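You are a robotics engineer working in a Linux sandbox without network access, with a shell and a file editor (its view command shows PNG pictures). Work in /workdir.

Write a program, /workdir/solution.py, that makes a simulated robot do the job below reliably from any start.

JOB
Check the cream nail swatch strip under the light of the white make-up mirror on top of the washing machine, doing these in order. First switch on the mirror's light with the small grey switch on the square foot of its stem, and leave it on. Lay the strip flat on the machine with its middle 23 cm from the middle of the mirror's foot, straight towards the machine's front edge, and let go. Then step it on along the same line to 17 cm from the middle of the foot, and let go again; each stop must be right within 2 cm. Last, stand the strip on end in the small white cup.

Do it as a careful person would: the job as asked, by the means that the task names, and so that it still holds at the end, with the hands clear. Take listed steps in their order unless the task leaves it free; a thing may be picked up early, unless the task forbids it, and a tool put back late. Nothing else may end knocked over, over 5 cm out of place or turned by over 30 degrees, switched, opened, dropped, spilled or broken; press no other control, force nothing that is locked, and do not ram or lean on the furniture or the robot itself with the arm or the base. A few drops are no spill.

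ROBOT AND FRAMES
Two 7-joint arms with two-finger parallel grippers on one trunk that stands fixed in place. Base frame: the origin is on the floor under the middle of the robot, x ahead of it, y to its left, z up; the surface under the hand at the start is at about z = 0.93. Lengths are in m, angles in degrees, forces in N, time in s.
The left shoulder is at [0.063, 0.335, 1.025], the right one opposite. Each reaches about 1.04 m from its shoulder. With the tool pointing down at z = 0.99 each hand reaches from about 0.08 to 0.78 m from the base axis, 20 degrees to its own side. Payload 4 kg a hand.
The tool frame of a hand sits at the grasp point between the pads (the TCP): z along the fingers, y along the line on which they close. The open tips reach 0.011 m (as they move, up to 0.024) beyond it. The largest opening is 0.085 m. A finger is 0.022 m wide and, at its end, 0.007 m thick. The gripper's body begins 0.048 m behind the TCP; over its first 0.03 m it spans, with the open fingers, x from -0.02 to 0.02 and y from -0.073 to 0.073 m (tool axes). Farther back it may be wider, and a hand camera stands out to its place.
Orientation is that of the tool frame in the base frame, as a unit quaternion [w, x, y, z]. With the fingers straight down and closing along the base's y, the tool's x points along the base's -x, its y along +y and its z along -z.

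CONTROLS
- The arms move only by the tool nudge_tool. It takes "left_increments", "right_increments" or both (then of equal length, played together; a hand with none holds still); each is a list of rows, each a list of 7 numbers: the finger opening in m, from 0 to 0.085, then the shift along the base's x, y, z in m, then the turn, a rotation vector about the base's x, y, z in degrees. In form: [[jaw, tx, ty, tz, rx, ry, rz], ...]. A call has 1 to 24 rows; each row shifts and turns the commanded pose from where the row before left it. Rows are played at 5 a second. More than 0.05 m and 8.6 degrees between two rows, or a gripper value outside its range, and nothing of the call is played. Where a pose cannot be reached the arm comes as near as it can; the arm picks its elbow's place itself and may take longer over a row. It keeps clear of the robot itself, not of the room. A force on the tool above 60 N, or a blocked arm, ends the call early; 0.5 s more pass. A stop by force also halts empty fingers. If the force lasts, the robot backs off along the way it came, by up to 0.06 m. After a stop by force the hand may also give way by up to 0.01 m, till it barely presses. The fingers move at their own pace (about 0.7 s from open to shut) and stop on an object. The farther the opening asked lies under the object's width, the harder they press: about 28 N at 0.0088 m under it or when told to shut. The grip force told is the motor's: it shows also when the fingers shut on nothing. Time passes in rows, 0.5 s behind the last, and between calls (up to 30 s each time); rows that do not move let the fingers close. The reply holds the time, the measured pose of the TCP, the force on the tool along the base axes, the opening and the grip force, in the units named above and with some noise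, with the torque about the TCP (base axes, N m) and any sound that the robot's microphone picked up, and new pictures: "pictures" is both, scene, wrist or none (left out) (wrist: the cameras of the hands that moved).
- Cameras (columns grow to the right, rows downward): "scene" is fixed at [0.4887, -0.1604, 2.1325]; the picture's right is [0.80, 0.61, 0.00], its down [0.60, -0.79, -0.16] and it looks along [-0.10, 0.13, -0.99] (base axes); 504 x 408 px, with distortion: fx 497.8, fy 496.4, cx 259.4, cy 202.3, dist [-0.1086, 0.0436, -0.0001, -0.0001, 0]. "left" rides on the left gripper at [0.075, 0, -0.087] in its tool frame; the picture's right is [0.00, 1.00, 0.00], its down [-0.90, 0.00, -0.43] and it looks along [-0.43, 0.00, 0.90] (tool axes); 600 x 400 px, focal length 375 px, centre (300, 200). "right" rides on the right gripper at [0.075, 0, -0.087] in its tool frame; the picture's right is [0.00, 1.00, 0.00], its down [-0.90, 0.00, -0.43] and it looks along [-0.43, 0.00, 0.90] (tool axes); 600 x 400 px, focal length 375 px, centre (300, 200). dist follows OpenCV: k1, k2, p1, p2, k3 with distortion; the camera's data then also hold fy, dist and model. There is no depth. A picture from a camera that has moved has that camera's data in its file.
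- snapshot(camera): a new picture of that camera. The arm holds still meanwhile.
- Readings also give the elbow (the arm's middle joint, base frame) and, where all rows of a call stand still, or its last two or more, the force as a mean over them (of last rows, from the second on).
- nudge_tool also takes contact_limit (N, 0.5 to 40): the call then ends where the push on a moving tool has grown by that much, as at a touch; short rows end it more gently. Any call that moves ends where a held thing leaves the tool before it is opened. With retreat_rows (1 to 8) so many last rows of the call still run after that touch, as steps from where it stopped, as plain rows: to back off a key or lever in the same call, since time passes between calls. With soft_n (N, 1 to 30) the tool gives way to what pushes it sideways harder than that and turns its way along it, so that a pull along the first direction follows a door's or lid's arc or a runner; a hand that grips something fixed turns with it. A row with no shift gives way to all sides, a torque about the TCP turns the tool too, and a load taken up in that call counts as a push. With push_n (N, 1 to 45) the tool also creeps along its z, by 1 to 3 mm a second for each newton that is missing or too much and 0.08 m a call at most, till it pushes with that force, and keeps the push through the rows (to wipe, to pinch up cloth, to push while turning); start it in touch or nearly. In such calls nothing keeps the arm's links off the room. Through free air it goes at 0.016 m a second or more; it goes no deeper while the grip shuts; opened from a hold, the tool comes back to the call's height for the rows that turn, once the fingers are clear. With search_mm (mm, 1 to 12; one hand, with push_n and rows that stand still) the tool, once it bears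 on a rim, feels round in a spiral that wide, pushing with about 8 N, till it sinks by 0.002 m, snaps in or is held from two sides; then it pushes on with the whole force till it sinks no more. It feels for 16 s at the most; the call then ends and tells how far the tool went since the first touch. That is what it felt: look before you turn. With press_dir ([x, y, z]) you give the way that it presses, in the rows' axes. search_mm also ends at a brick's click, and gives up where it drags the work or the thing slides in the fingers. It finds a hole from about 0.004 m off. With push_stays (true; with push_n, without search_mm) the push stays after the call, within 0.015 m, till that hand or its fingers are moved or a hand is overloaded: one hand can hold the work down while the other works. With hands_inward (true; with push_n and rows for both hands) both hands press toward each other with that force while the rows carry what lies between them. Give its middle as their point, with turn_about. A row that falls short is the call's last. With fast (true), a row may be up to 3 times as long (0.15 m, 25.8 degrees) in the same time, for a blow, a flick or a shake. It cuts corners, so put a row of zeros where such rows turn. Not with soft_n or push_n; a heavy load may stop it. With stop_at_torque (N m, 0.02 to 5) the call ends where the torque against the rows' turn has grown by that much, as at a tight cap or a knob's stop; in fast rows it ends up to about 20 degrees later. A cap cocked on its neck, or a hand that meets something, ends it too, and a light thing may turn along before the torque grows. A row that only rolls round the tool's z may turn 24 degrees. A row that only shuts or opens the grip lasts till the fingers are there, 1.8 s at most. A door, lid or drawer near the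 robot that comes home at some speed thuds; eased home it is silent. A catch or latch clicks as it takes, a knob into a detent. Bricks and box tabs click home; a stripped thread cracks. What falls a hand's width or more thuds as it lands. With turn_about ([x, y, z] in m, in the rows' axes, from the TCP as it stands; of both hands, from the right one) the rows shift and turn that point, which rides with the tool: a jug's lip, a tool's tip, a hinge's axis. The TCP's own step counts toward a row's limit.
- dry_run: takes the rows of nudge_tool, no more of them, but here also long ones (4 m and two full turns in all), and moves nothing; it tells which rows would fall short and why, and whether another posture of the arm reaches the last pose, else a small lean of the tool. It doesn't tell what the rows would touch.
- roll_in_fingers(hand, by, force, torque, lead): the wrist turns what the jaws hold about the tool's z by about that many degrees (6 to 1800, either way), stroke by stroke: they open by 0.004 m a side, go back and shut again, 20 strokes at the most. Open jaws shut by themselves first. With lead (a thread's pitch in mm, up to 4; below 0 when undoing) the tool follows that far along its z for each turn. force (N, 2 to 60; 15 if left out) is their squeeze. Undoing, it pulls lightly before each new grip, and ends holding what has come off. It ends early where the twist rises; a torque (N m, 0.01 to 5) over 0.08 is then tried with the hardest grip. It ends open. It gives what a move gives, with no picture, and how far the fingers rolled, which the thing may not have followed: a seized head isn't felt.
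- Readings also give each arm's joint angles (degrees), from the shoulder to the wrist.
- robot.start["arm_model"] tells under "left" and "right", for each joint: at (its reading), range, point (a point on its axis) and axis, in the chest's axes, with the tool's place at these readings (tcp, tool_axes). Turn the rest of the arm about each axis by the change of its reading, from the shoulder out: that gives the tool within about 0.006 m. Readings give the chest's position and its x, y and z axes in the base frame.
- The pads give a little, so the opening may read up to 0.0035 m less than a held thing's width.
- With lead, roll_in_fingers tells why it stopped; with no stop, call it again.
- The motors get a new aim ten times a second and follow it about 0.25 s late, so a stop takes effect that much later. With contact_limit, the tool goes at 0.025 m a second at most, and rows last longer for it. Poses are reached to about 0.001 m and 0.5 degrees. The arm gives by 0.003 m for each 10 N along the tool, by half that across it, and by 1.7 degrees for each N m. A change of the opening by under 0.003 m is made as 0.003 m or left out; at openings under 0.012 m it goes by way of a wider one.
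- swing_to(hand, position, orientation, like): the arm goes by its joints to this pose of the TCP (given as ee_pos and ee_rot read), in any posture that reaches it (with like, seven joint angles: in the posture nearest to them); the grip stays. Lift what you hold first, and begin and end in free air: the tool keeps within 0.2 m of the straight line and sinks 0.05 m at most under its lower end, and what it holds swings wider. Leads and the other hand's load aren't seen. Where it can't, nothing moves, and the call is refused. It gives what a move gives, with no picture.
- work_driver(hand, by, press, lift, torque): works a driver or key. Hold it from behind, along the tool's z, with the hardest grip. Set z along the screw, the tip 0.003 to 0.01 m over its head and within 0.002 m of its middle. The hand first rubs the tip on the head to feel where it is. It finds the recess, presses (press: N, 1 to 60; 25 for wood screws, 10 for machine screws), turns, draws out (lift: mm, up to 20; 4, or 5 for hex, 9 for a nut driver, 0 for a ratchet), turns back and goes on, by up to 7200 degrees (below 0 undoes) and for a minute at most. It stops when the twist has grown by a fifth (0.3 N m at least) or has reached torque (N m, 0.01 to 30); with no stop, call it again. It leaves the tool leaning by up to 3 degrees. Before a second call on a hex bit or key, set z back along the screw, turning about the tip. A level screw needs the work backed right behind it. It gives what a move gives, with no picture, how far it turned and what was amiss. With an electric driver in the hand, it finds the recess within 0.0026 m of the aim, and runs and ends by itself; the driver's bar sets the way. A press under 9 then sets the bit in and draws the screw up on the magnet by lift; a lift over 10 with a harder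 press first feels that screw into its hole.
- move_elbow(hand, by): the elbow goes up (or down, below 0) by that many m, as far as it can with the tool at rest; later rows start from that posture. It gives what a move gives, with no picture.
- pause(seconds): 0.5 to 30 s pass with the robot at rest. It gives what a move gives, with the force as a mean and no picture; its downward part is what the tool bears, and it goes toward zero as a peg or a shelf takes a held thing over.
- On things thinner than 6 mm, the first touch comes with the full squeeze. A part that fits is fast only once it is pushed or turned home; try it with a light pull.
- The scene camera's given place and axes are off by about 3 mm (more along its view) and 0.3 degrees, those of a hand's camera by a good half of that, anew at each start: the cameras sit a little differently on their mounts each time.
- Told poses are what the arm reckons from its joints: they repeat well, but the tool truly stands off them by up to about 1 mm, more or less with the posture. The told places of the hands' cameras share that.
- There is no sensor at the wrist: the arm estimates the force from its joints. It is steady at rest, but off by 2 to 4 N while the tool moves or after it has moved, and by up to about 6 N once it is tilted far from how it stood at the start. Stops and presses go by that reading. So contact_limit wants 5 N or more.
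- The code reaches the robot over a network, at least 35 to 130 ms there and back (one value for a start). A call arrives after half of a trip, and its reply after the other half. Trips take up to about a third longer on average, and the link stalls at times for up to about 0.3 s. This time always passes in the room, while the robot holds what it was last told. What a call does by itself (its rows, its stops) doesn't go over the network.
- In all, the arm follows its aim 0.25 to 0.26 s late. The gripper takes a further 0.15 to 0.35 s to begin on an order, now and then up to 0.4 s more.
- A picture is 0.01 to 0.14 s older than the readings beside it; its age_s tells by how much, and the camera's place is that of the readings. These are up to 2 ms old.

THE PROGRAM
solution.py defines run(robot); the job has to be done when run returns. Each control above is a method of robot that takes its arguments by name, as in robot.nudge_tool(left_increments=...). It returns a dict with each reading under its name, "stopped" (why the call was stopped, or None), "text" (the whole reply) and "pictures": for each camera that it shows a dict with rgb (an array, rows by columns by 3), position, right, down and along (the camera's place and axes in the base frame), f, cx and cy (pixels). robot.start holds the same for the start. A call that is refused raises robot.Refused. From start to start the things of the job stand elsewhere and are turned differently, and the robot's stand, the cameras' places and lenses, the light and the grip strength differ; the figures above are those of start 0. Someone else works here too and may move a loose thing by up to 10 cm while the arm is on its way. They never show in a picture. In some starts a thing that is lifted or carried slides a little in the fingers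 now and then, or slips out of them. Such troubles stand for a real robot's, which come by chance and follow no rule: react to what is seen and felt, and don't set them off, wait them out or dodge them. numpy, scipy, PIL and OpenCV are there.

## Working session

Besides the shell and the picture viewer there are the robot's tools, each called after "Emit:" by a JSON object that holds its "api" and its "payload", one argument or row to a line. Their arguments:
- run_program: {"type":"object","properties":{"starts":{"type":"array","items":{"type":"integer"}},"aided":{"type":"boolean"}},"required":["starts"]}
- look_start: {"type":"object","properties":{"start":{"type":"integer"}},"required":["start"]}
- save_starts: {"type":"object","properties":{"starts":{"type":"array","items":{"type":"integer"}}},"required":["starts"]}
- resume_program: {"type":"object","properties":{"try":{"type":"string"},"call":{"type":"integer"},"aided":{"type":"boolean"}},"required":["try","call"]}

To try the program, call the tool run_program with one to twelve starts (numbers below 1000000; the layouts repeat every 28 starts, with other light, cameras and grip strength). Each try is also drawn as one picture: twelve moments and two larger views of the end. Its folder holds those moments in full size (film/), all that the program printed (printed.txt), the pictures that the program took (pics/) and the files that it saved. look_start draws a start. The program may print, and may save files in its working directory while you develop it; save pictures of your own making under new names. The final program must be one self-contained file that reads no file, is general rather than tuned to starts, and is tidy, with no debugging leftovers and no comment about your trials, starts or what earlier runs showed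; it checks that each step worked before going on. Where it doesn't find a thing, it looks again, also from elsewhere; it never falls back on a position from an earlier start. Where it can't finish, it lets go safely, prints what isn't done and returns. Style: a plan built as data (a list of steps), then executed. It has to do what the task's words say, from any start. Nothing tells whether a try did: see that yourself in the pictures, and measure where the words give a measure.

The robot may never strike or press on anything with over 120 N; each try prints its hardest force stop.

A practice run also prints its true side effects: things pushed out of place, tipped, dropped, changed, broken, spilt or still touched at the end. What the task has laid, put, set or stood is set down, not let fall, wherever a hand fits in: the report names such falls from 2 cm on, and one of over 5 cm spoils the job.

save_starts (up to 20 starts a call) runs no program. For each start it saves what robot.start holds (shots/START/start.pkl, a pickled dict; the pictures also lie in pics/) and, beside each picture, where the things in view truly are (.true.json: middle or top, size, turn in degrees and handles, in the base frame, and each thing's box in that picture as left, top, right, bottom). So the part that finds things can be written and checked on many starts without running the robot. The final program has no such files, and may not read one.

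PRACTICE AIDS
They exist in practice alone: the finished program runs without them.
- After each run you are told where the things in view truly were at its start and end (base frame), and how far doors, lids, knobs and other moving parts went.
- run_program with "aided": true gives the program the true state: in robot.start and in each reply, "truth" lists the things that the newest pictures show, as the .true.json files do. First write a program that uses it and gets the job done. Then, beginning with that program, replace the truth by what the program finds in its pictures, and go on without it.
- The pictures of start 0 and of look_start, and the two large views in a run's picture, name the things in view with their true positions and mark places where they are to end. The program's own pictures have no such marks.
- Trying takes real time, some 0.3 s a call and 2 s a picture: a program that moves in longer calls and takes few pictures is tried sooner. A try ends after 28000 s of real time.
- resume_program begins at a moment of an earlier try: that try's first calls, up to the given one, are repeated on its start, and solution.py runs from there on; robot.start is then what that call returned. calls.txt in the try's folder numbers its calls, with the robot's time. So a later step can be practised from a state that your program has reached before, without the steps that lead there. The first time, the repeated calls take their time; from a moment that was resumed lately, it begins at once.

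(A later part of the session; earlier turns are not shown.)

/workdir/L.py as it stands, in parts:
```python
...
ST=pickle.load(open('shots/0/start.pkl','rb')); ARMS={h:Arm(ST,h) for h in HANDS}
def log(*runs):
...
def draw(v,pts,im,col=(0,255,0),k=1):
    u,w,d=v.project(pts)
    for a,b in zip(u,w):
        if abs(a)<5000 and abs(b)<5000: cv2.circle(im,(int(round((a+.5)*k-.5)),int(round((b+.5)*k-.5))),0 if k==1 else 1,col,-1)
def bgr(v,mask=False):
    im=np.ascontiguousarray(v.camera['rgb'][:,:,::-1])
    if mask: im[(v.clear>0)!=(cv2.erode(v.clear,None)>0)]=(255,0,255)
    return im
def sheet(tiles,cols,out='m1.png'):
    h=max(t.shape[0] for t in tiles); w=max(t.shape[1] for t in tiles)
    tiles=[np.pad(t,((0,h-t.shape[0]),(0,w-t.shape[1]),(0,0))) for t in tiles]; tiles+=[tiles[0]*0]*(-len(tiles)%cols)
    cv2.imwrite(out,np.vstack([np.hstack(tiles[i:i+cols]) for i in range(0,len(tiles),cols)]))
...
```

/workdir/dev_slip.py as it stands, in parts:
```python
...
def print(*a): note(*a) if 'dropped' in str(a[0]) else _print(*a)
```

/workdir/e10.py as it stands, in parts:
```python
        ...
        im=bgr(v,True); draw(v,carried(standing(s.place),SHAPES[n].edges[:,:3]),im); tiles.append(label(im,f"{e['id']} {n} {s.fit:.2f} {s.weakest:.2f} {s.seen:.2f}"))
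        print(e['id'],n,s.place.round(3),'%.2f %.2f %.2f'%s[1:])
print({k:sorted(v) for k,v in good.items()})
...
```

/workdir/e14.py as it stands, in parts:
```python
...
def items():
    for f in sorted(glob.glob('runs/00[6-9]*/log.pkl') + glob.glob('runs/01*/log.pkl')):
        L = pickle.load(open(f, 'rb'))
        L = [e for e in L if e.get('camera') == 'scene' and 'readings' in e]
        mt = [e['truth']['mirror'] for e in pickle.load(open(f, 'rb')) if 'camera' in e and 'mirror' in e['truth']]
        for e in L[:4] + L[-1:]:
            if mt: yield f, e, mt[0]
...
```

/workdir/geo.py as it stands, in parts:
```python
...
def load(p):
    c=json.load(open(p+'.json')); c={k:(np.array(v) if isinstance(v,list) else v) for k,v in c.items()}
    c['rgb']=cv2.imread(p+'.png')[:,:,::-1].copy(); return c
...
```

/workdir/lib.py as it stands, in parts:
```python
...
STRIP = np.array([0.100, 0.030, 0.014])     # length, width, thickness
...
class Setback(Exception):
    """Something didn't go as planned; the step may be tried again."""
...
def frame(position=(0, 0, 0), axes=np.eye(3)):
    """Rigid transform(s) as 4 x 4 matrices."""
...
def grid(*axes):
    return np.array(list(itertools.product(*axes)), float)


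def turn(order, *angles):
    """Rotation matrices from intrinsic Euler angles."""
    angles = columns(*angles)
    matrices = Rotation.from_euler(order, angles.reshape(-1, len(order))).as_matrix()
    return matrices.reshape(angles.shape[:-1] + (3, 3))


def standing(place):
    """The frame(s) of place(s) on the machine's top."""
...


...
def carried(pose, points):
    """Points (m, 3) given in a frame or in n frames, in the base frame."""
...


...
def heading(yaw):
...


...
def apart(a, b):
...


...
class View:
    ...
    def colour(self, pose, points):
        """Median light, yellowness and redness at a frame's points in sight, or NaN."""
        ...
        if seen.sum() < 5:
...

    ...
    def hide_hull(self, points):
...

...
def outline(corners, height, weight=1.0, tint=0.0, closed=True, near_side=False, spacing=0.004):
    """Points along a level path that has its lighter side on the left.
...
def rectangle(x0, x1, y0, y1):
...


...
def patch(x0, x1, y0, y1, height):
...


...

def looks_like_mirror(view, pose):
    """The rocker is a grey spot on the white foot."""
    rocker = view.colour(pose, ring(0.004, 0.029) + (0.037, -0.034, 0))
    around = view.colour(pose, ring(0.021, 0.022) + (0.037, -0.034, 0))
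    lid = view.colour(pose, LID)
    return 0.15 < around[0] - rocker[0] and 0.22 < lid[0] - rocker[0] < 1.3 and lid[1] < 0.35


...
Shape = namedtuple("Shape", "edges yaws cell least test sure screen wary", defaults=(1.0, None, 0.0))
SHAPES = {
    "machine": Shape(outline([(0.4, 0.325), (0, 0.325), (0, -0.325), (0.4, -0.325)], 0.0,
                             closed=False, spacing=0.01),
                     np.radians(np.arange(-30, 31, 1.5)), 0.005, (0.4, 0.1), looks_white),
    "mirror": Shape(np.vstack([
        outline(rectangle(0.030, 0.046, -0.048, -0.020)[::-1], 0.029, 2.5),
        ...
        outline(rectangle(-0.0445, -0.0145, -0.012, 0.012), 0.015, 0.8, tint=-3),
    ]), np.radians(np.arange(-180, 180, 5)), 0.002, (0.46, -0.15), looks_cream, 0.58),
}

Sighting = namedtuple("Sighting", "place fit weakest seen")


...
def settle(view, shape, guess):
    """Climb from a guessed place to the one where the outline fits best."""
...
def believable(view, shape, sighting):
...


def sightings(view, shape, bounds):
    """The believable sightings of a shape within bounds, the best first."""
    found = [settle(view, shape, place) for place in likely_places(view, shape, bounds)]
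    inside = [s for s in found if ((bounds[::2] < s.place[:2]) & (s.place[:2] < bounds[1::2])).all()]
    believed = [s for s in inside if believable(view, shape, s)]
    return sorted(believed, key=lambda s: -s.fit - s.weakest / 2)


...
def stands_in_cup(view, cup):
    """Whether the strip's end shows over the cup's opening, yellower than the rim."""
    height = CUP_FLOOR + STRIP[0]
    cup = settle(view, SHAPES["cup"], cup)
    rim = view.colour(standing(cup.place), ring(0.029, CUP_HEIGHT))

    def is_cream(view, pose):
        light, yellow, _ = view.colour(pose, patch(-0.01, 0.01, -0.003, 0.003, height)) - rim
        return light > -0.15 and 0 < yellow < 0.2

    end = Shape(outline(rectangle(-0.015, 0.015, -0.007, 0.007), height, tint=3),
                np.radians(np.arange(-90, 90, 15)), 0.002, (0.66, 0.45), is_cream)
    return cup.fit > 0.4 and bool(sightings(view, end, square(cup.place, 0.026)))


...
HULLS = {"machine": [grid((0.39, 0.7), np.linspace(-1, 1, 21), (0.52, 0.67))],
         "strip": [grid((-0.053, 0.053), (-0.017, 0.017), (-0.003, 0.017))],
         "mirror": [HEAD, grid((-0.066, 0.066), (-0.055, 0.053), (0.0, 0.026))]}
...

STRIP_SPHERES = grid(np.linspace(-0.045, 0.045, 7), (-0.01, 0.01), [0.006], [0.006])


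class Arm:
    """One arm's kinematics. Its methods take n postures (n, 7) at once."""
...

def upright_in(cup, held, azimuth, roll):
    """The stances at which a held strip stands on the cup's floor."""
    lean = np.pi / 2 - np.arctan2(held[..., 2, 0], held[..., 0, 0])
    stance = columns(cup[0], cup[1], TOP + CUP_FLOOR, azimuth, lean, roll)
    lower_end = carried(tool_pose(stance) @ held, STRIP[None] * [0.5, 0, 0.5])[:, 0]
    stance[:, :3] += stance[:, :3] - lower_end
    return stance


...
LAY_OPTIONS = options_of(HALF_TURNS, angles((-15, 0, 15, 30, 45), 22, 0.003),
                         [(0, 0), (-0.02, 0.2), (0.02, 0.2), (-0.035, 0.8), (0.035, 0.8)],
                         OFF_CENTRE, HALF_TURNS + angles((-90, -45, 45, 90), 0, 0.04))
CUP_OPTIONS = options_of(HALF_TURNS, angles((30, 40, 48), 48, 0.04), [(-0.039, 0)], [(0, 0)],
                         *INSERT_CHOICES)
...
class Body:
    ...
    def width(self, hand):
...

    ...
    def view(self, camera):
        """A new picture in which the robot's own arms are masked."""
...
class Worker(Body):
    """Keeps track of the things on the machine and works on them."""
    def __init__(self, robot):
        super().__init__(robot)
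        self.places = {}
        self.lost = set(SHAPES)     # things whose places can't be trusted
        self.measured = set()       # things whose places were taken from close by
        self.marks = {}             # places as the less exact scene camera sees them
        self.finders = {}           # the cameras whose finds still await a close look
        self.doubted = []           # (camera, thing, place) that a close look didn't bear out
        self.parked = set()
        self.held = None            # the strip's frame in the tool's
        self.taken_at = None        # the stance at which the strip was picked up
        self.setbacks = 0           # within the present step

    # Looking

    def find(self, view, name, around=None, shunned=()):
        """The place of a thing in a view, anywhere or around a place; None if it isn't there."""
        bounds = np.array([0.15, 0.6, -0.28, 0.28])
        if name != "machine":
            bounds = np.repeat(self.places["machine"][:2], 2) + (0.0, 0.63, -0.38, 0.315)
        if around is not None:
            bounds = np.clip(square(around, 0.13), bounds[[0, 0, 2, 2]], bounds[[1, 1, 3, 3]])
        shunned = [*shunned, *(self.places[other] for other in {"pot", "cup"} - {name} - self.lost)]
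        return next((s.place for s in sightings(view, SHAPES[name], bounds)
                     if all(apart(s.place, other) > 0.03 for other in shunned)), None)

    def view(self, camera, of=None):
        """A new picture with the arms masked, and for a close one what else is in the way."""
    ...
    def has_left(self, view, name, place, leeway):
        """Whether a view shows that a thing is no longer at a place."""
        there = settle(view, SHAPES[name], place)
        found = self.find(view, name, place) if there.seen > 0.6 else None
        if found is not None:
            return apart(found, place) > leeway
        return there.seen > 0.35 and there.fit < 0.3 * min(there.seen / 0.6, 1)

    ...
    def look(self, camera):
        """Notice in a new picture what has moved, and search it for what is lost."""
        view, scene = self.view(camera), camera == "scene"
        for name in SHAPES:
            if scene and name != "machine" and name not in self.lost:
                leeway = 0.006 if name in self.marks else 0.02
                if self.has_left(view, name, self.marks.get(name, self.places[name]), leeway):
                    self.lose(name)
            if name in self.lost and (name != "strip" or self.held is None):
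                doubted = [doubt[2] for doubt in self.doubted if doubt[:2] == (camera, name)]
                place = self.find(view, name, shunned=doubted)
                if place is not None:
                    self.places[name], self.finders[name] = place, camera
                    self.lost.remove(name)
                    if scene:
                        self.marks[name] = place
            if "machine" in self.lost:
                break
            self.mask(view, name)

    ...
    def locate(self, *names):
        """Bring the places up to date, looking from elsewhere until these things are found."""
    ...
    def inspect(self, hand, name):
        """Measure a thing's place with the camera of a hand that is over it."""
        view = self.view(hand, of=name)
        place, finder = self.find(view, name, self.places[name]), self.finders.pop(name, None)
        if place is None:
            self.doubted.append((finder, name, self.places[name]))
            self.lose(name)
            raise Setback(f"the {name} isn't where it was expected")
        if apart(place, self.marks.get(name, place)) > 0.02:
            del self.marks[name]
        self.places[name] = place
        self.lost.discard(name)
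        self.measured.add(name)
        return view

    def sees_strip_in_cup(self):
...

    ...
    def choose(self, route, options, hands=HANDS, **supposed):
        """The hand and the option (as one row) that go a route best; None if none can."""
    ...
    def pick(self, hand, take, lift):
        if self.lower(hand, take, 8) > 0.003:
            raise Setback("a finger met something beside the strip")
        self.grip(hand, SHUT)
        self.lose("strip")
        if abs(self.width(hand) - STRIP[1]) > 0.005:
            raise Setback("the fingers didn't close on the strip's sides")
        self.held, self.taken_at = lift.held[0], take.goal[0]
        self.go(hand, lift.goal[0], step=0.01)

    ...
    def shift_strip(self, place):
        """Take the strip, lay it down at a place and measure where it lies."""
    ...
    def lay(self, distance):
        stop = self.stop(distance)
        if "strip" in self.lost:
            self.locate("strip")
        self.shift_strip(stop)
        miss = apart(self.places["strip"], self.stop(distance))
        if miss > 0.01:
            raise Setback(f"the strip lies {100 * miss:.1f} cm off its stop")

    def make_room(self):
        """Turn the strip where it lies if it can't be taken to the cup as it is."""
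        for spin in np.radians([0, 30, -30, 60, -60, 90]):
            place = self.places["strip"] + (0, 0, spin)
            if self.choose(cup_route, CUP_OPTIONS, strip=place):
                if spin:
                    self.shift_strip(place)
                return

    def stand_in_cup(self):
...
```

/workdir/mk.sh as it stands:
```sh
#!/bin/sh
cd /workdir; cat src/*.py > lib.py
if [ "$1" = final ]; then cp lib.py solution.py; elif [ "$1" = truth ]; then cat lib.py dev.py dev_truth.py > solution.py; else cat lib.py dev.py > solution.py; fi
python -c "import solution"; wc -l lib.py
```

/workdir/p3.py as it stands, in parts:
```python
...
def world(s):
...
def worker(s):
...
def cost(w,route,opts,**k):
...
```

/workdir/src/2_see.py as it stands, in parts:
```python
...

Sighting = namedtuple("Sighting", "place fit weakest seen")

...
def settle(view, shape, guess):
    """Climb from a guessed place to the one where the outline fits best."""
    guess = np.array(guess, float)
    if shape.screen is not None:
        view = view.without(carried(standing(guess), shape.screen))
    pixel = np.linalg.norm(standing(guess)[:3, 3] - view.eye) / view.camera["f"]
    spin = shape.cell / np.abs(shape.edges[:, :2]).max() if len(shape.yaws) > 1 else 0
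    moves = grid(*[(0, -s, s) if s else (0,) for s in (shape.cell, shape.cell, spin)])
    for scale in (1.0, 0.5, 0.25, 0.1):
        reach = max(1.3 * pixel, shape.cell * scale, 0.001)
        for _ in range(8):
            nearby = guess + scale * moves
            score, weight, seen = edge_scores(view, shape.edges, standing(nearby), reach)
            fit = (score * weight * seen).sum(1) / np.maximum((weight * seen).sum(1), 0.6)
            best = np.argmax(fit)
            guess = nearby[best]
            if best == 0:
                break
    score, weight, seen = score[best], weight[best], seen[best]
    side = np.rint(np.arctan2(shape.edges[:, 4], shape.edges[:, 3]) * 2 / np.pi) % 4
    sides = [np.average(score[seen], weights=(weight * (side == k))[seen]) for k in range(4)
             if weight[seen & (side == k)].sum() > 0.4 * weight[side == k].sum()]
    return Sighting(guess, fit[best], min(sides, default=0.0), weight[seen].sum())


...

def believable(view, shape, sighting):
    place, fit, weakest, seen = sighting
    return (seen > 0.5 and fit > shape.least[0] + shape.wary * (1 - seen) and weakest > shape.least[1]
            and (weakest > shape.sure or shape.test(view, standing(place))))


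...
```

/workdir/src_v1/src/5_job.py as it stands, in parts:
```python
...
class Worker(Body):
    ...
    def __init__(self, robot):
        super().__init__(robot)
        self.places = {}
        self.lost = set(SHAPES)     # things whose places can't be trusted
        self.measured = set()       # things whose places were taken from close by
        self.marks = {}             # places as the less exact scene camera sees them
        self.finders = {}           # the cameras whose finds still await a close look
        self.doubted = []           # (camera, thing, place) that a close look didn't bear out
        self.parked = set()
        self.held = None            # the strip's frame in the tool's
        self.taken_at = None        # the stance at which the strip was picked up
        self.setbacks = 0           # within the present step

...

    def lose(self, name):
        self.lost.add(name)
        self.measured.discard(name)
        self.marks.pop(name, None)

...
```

```bash
cd /workdir; export OMP_NUM_THREADS=1; cp lib.py lib_old.py; python3 - <<'E'
def sub(p, *pairs):
    s = open(p).read()
    for a, b in pairs:
        assert s.count(a) == 1, (p, a)
        s = s.replace(a, b)
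    open(p, 'w').write(s)

sub('src/2_see.py',
('''def looks_like_mirror(view, pose):''', '''def looks_cream_on_side(view, pose):
    """The strip's upturned side is a little yellower than the top."""
    side = view.colour(pose, patch(-0.04, 0.04, -0.002, 0.002, STRIP[1]))
    beside = view.colour(pose, grid(np.linspace(-0.04, 0.04, 7), (-0.045, -0.038, 0.038, 0.045), [0]))
    return 0.005 < side[1] - beside[1] < 0.12


def looks_like_mirror(view, pose):'''),
('''(0.46, -0.15), looks_cream, 0.58),
}
''', '''(0.46, -0.15), looks_cream, 0.58),
}
STRIP_ON_SIDE = Shape(outline(rectangle(-0.0485, 0.0485, -0.006, 0.006), 0.0295, tint=3),
                      np.radians(np.arange(-90, 90, 5)), 0.002, (0.56, 0.38), looks_cream_on_side, wary=0.4)
'''),
('''    """The believable sightings of a shape within bounds, the best first."""
''', '''    """The believable sightings of a shape within bounds."""
'''),
('''    believed = [s for s in inside if believable(view, shape, s)]
    return sorted(believed, key=lambda s: -s.fit - s.weakest / 2)
''', '''    return [s for s in inside if believable(view, shape, s)]
'''),
("0.002, (0.66, 0.45), is_cream)", "0.002, (0.66, 0.45), is_cream, wary=0.5)"))

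sub('src/4_plan.py',
('''def upright_in(cup, held, azimuth, roll):''', '''def roomy_places(places):
    """Places for the strip that lie well clear of the other things, the nearest first."""
    spots = carried(standing(places["machine"]), grid((0.12, 0.19, 0.26), np.linspace(-0.2, 0.2, 5), [0]))
    others = [places[name] for name in ("mirror", "cup", "pot") if name in places]
    free = [spot[:2] for spot in spots if all(apart(spot, other) > 0.18 for other in others)]
    free.sort(key=lambda spot: apart(spot, places["strip"]))
    return [np.r_[spot, places["machine"][2]] for spot in free]


def upright_in(cup, held, azimuth, roll):'''))

sub('src/3_arm.py',
('''STRIP_SPHERES = grid(np.linspace(-0.045, 0.045, 7), (-0.01, 0.01), [0.006], [0.006])
''', '''STRIP_SPHERES = grid(np.linspace(-0.045, 0.045, 7), (-0.01, 0.01), [0.006], [0.006])
# The frame of a strip that lies on its side, in that of its place.
ON_SIDE = frame((0, STRIP[2] / 2, STRIP[1] / 2), turn("X", np.pi / 2))
'''))

sub('src/5_job.py',
('''        self.taken_at = None        # the stance at which the strip was picked up
''', '''        self.taken_at = None        # the stance at which the strip was picked up
        self.flat = True            # whether it lay flat then
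'''),
('''    def find(self, view, name, around=None, shunned=()):
        """The place of a thing in a view, anywhere or around a place; None if it isn't there."""
''', '''    def shapes(self, name):
        """How a thing may look; after a setback the strip may have fallen on its side."""
        return [SHAPES[name], STRIP_ON_SIDE] if name == "strip" and self.setbacks else [SHAPES[name]]

    def find(self, view, name, around=None, shunned=()):
        """The best sighting of a thing, anywhere or around a place; None if it isn't there."""
'''),
('''        return next((s.place for s in sightings(view, SHAPES[name], bounds)
                     if all(apart(s.place, other) > 0.03 for other in shunned)), None)
''', '''        found = [s for shape in self.shapes(name) for s in sightings(view, shape, bounds)
                 if all(apart(s.place, other) > 0.03 for other in shunned)]
        return max(found, key=lambda s: s.fit + s.weakest / 2, default=None)
'''),
('''        there = settle(view, SHAPES[name], place)
        found = self.find(view, name, place) if there.seen > 0.6 else None
        if found is not None:
            return apart(found, place) > leeway
''', '''        there = max((settle(view, shape, place) for shape in self.shapes(name)), key=lambda s: s.fit)
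        found = self.find(view, name, place) if there.seen > 0.6 else None
        if found is not None:
            return apart((found if found.fit > there.fit + 0.05 else there).place, place) > leeway
'''),
('''                place = self.find(view, name, shunned=doubted)
                if place is not None:
                    self.places[name], self.finders[name] = place, camera
                    self.lost.remove(name)
                    if scene:
                        self.marks[name] = place
''', '''                found = self.find(view, name, shunned=doubted)
                if found is not None:
                    self.places[name], self.finders[name] = found.place, camera
                    self.lost.remove(name)
                    if scene:
                        self.marks[name] = found.place
'''),
('''        place, finder = self.find(view, name, self.places[name]), self.finders.pop(name, None)
        if place is None:
''', '''        found, finder = self.find(view, name, self.places[name]), self.finders.pop(name, None)
        if found is None:
'''),
('''        if apart(place, self.marks.get(name, place)) > 0.02:
            del self.marks[name]
        self.places[name] = place
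''', '''        if name in self.marks and apart(found.place, self.marks[name]) > 0.02:
            del self.marks[name]
        self.places[name] = found.place
'''),
('''        if abs(self.width(hand) - STRIP[1]) > 0.005:
            raise Setback("the fingers didn't close on the strip's sides")
        self.held, self.taken_at = lift.held[0], take.goal[0]
''', '''        self.flat, on_side = np.abs(self.width(hand) - STRIP[1:]) < 0.005
        if not (self.flat or on_side):
            raise Setback("the fingers didn't close on the strip")
        self.held = lift.held[0] if self.flat else lift.held[0] @ ON_SIDE
        self.taken_at = take.goal[0]
'''),
('''        self.shift_strip(stop)
        miss =''', '''        self.shift_strip(stop)
        if not self.flat:
            raise Setback("the strip lies on its side")
        miss ='''),
('''        """Turn the strip where it lies if it can't be taken to the cup as it is."""
        for spin in np.radians([0, 30, -30, 60, -60, 90]):
            place = self.places["strip"] + (0, 0, spin)
            if self.choose(cup_route, CUP_OPTIONS, strip=place):
                if spin:
                    self.shift_strip(place)
                return
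''', '''        """Lay the strip in a roomier place if it can't be taken to the cup from where it is."""
        if self.choose(cup_route, CUP_OPTIONS):
            return
        for place in roomy_places(self.places):
            if (self.choose(cup_route, CUP_OPTIONS, strip=place)
                    and self.choose(lay_route, LAY_OPTIONS, stop=place)):
                self.shift_strip(place)
                return
'''),
('''        if "strip" in self.lost:
            if self.setbacks and self.sees_strip_in_cup():
                return
            self.locate("strip")
        self.make_room()
''', '''        if "strip" in self.lost:
            try:
                self.locate("strip")
            except Setback:
                if self.sees_strip_in_cup():
                    return
                raise
        self.make_room()
'''))
E
./mk.sh; cat > e21.py <<'E'
from L import *
import lib, lib_old, collections
from multiprocessing import Pool
class R: start=ST
def work(e):
    name='cup' if e['held'] is not None else 'mirror' if 'switch_on' in e['stack'] else 'strip'
    if name not in e['truth']: return []
    out=[]; rng=np.random.default_rng(e['n']); t=e['truth'][name]
    v=view(e)
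    if name!='mirror':
        for pts in HULLS['mirror']: v.hide_hull(carried(standing(e['places']['mirror']),pts))
    if e['held'] is not None:
        r=e['readings']; h=e['camera']; w,x,y,z=r[h+'_ee_rot']; v.hide_hull(carried(frame(r[h+'_ee_pos'],Rotation.from_quat([x,y,z,w]).as_matrix())@e['held'],*HULLS['strip']))
    for k in range(4):
        pl=e['places'][name].copy()
        if k: pl[:2]+=heading(rng.uniform(0,6.3) if k>1 else pl[2]+np.pi*rng.integers(2))*rng.uniform(.012,.06)
        res=[]
        for m,sb in ((lib_old,0),(lib,0),(lib,1)):
            w=m.Worker(R); w.places=dict(e['places']); w.lost=set(); w.setbacks=sb; res.append(bool(w.has_left(v,name,pl,.006)))
        d=apart(pl,t); out.append((e['id'],name,('real ' if k==0 else 'sim ')+('moved' if d>.008 else 'still'),tuple(res)))
    return out
if __name__=='__main__':
    E=[e for e in log(9,11,12,14,15) if e['camera']!='scene' and e['stack'][-3]=='approach']; print(len(E))
    with Pool(2) as p: X=sum(p.map(work,E,4),[])
    for k,n in sorted(collections.Counter(x[1:] for x in X).items()): print(k,n)
E
time python3 e21.py
```

```text
1164 lib.py
201
('cup', 'real still', (False, False, False)) 24
('cup', 'sim moved', (False, False, False)) 23
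('cup', 'sim moved', (True, True, True)) 49
('mirror', 'real still', (False, False, False)) 47
('mirror', 'sim moved', (False, False, False)) 81
('mirror', 'sim moved', (True, True, True)) 60
('strip', 'real moved', (True, True, True)) 5
('strip', 'real still', (False, False, False)) 118
('strip', 'real still', (True, False, False)) 6
('strip', 'real still', (True, True, True)) 1
('strip', 'sim moved', (False, False, False)) 58
('strip', 'sim moved', (False, False, True)) 3
('strip', 'sim moved', (True, True, False)) 17
('strip', 'sim moved', (True, True, True)) 312
real	2m52.147s
user	5m33.531s
sys	0m0.936s
```

```bash
cd /workdir; export OMP_NUM_THREADS=1; python3 - <<'E'
def sub(p, *pairs):
    s = open(p).read()
    for a, b in pairs:
        assert s.count(a) == 1, (p, a)
        s = s.replace(a, b)
    open(p, 'w').write(s)
sub('src/2_see.py',
('Sighting = namedtuple("Sighting", "place fit weakest seen")', 'Sighting = namedtuple("Sighting", "shape place fit weakest seen")'),
('return Sighting(guess, fit[best]', 'return Sighting(shape, guess, fit[best]'),
('''def believable(view, shape, sighting):
    place, fit, weakest, seen = sighting
''', '''def believable(view, sighting):
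    shape, place, fit, weakest, seen = sighting
'''),
('believable(view, shape, s)]', 'believable(view, s)]'))
sub('src/5_job.py',
('''        self.flat = True            # whether it lay flat then
''', ''),
('''        self.places = {}
''', '''        self.places = {}
        self.shapes = {}            # in which the things were last seen
'''),
('''    def shapes(self, name):
        """How a thing may look; after a setback the strip may have fallen on its side."""
        return [SHAPES[name], STRIP_ON_SIDE] if name == "strip" and self.setbacks else [SHAPES[name]]

''', ''),
('''        found = [s for shape in self.shapes(name) for s in sightings(view, shape, bounds)
''', '''        shapes = [SHAPES[name]]
        if name == "strip" and self.setbacks:       # it may have fallen
            shapes.append(STRIP_ON_SIDE)
        found = [s for shape in shapes for s in sightings(view, shape, bounds)
'''),
('''        there = max((settle(view, shape, place) for shape in self.shapes(name)), key=lambda s: s.fit)
''', '''        there = settle(view, self.shapes[name], place)
'''),
('''    def lose(self, name):
''', '''    def accept(self, name, sighting):
        self.places[name], self.shapes[name] = sighting.place, sighting.shape
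        self.lost.discard(name)

    def lose(self, name):
'''),
('''                    self.places[name], self.finders[name] = found.place, camera
                    self.lost.remove(name)
''', '''                    self.accept(name, found)
                    self.finders[name] = camera
'''),
('''        self.places[name] = found.place
        self.lost.discard(name)
''', '''        self.accept(name, found)
'''),
('''        self.flat, on_side = np.abs(self.width(hand) - STRIP[1:]) < 0.005
        if not (self.flat or on_side):
            raise Setback("the fingers didn't close on the strip")
        self.held = lift.held[0] if self.flat else lift.held[0] @ ON_SIDE
''', '''        flat, on_side = np.abs(self.width(hand) - STRIP[1:]) < 0.005
        if not (flat or on_side):
            raise Setback("the fingers didn't close on the strip")
        self.held = lift.held[0] if flat else lift.held[0] @ ON_SIDE
'''),
('''        if not self.flat:
''', '''        if self.shapes["strip"] is STRIP_ON_SIDE:
'''))
E
./mk.sh; cat > e22.py <<'E'
from L import *
import e21, collections
st=collections.defaultdict(list); tiles=[]
for e in [e for e in log(9,11,12,14,15) if e['camera']!='scene' and e['stack'][-3]=='approach']:
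    name='cup' if e['held'] is not None else 'mirror' if 'switch_on' in e['stack'] else 'strip'
    if name not in e['truth']: continue
    v=view(e)
    if name!='mirror':
        for pts in HULLS['mirror']: v.hide_hull(carried(standing(e['places']['mirror']),pts))
    if e['held'] is not None:
        r=e['readings']; h=e['camera']; w,x,y,z=r[h+'_ee_rot']; v.hide_hull(carried(frame(r[h+'_ee_pos'],Rotation.from_quat([x,y,z,w]).as_matrix())@e['held'],*HULLS['strip']))
    t=settle(v,SHAPES[name],e['places'][name]); d=apart(e['places'][name],e['truth'][name])
    if d<.008:
        st[name].append([t.fit,t.seen,apart(t.place,e['places'][name])*1000])
        if name=='strip':
            w=Worker(e21.R); w.places=dict(e['places']); w.lost=set(); w.shapes=dict(SHAPES)
            if w.has_left(v,name,e['places'][name],.006):
                f=w.find(v,name,e['places'][name]); print(e['id'],t[1:],f and f[1:],e['places'][name],e['truth'][name]); im=bgr(v,True); draw(v,carried(standing(t.place),t.shape.edges[:,:3]),im); tiles.append(im)
    else: print('moved',e['id'],name,round(d,3),'%.2f %.2f %.2f'%t[2:])
for k,a in st.items(): print(k,len(a),'fit seen drift',np.percentile(a,[0,5,50,100],axis=0).round(2).tolist())
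if tiles: sheet(tiles,len(tiles))
E
python3 e22.py
```

```text
1166 lib.py
moved 9/31:19 strip 0.095 0.30 -0.01 0.97
moved 9/39:29 strip 0.088 0.08 -0.16 0.98
moved 12/75:22 strip 0.087 0.17 0.11 0.92
moved 12/76:55 strip 0.084 0.11 -0.02 0.98
moved 14/120:26 strip 0.056 0.11 -0.04 1.00
15/21:65 (array([0.46399109, 0.03249109, 0.02244898]), np.float64(0.35346306550374124), np.float64(-0.08426863361183103), np.float64(1.0)) (array([ 0.49936372,  0.03196372, -3.14363347]), np.float64(0.4900027493797828), np.float64(0.3804267202301878), np.float64(0.6255841121495328)) [0.46329109 0.03149109 0.00612245] [0.464 0.032 0.937]
mirror 47 fit seen drift [[0.16, 0.17, 0.5], [0.17, 0.18, 0.58], [0.22, 0.26, 1.73], [0.33, 0.4, 4.74]]
strip 125 fit seen drift [[0.35, 0.56, 0.0], [0.57, 0.77, 0.0], [0.84, 1.0, 0.58], [0.89, 1.0, 2.81]]
cup 24 fit seen drift [[0.08, 0.06, 0.5], [0.31, 0.22, 0.55], [0.81, 0.58, 1.22], [0.89, 0.69, 4.61]]
```

```bash
cd /workdir; export OMP_NUM_THREADS=1; sed -i 's/(0.46, -0.15), looks_cream, 0.58),/(0.46, -0.15), looks_cream, 0.58, wary=0.2),/' src/2_see.py; ./mk.sh; cat > p5.py <<'E'
from p3 import *
def job(a):
    s, pl = a; w = worker(s); w.places['strip'] = pl; t = time.time(); C = roomy_places(w.places)
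    for i, place in enumerate(C):
        c = cost(w, cup_route, CUP_OPTIONS, strip=place)
        l = c and cost(w, lay_route, LAY_OPTIONS, stop=place)
        if l: return f'{s} {pl} -> #{i}/{len(C)} {place} cup {c[:7]} lay {l[:7]} {time.time() - t:.0f}s'
    return f'{s} {pl} NONE of {len(C)} {time.time() - t:.0f}s'
if __name__ == '__main__':
    print([len(roomy_places(world(s))) for s in range(28)])
    A = [(s, pl) for s, pl, k in pickle.load(open('p4.pkl', 'rb')) if k != 'cup']
    A += [(21, world(21)['mirror'] - [.17, .004, 0]), (10, np.array([.749, .07, np.radians(-80)])), (21, np.array([.352, .049, np.radians(-12)])), (1, np.array([.442, .107, np.radians(-19)])), (3, np.array([.476, .154, np.radians(32)]))]
    with Pool(2) as p:
        for l in p.imap(job, A): print(l, flush=True)
E
time python3 p5.py
```

```text
1166 lib.py
[2, 5, 4, 6, 15, 2, 3, 10, 2, 3, 13, 10, 6, 3, 2, 5, 12, 4, 7, 3, 0, 4, 5, 9, 6, 11, 11, 4]
2 [0.49 0.08 0.22] -> #0/4 [ 0.49 -0.07  0.  ] cup r 0.92  lay r 0.56  7s
2 [ 0.48  0.09 -0.25] -> #0/4 [ 0.49 -0.07  0.  ] cup r 0.92  lay l 0.39  7s
12 [ 0.54  0.12 -0.96] -> #0/6 [ 0.49 -0.03  0.  ] cup l 1.11  lay l 4.53  24s
15 [ 0.65 -0.05  1.33] NONE of 5 112s
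17 [0.51 0.08 0.02] -> #0/4 [0.56 0.18 0.  ] cup r 0.92  lay l 0.26  8s
21 [0.43 0.18 0.5 ] -> #0/4 [0.49 0.03 0.  ] cup r 0.94  lay l 0.68  11s
21 [0.48 0.16 0.1 ] -> #0/4 [0.49 0.03 0.  ] cup r 0.94  lay l 0.85  9s
22 [ 0.53 -0.02  1.08] -> #0/5 [ 0.49 -0.03  0.  ] cup l 1.22  lay r 0.28  8s
24 [ 0.52  0.19 -0.57] -> #0/6 [0.49 0.03 0.  ] cup r 0.94  lay l 0.63  9s
25 [ 0.74 -0.07  1.78] NONE of 11 225s
21 [0.49 0.11 0.  ] -> #0/4 [0.49 0.03 0.  ] cup r 0.94  lay l 0.77  9s
10 [ 0.75  0.07 -1.4 ] NONE of 13 274s
21 [ 0.35  0.05 -0.21] -> #0/4 [0.49 0.03 0.  ] cup r 0.94  lay l 0.23  8s
1 [ 0.44  0.11 -0.33] -> #0/5 [ 0.42 -0.08  0.  ] cup l 1.21  lay r 3.14  16s
3 [0.48 0.15 0.56] -> #0/6 [0.59 0.08 0.  ] cup r 0.88  lay r 0.82  12s
real	6m42.749s
user	12m9.127s
sys	0m2.412s
```

```bash
cd /workdir; export OMP_NUM_THREADS=1; python3 - <<'E'
p='src/4_plan.py'; s=open(p).read()
a=s.index('def roomy_places'); b=s.index('def upright_in')
s=s[:a]+'''def roomy_places(places, count=5):
    """Places for the strip that lie clear of the other things and not far off, the best first."""
    others = [places[name] for name in ("mirror", "cup", "pot") if name in places]

    def merit(spot):
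        return min(0.18, *(apart(spot, other) for other in others)) - 0.1 * apart(spot, places["strip"])

    spots = grid((0.12, 0.19, 0.26), np.linspace(-0.2, 0.2, 5), [0])
    spots = sorted(carried(standing(places["machine"]), spots), key=merit, reverse=True)
    return [np.r_[spot[:2], places["machine"][2]] for spot in spots[:count]]


'''+s[b:]
open(p,'w').write(s)
E
./mk.sh; cat lib.py dev.py dev_slip.py > solution.py; python3 -c "import solution"; sed -i 's/if k != .cup.\]/if k == "pick"]/; s/(10, np.array(\[.749, .07, np.radians(-80)\])), //' p5.py; python3 p5.py
```

```text
1169 lib.py
[5, 5, 5, 5, 5, 5, 5, 5, 5, 5, 5, 5, 5, 5, 5, 5, 5, 5, 5, 5, 5, 5, 5, 5, 5, 5, 5, 5]
2 [0.49 0.08 0.22] -> #0/5 [ 0.49 -0.07  0.  ] cup r 0.92  lay r 0.56  6s
2 [ 0.48  0.09 -0.25] -> #0/5 [ 0.49 -0.07  0.  ] cup r 0.92  lay l 0.39  7s
12 [ 0.54  0.12 -0.96] -> #0/5 [ 0.49 -0.03  0.  ] cup l 1.11  lay l 4.53  22s
17 [0.51 0.08 0.02] -> #0/5 [0.56 0.18 0.  ] cup r 0.92  lay l 0.26  7s
21 [0.43 0.18 0.5 ] -> #0/5 [0.49 0.23 0.  ] cup l 1.36  lay l 0.74  9s
21 [0.48 0.16 0.1 ] -> #0/5 [0.49 0.23 0.  ] cup l 1.36  lay l 0.83  7s
22 [ 0.53 -0.02  1.08] -> #0/5 [ 0.49 -0.03  0.  ] cup l 1.22  lay r 0.28  7s
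24 [ 0.52  0.19 -0.57] -> #0/5 [0.49 0.03 0.  ] cup r 0.94  lay l 0.63  8s
21 [0.49 0.11 0.  ] -> #0/5 [0.49 0.03 0.  ] cup r 0.94  lay l 0.77  9s
21 [ 0.35  0.05 -0.21] -> #0/5 [0.49 0.03 0.  ] cup r 0.94  lay l 0.23  7s
1 [ 0.44  0.11 -0.33] -> #0/5 [ 0.42 -0.08  0.  ] cup l 1.21  lay r 3.14  17s
3 [0.48 0.15 0.56] -> #0/5 [0.59 0.08 0.  ] cup r 0.88  lay r 0.82  12s
```

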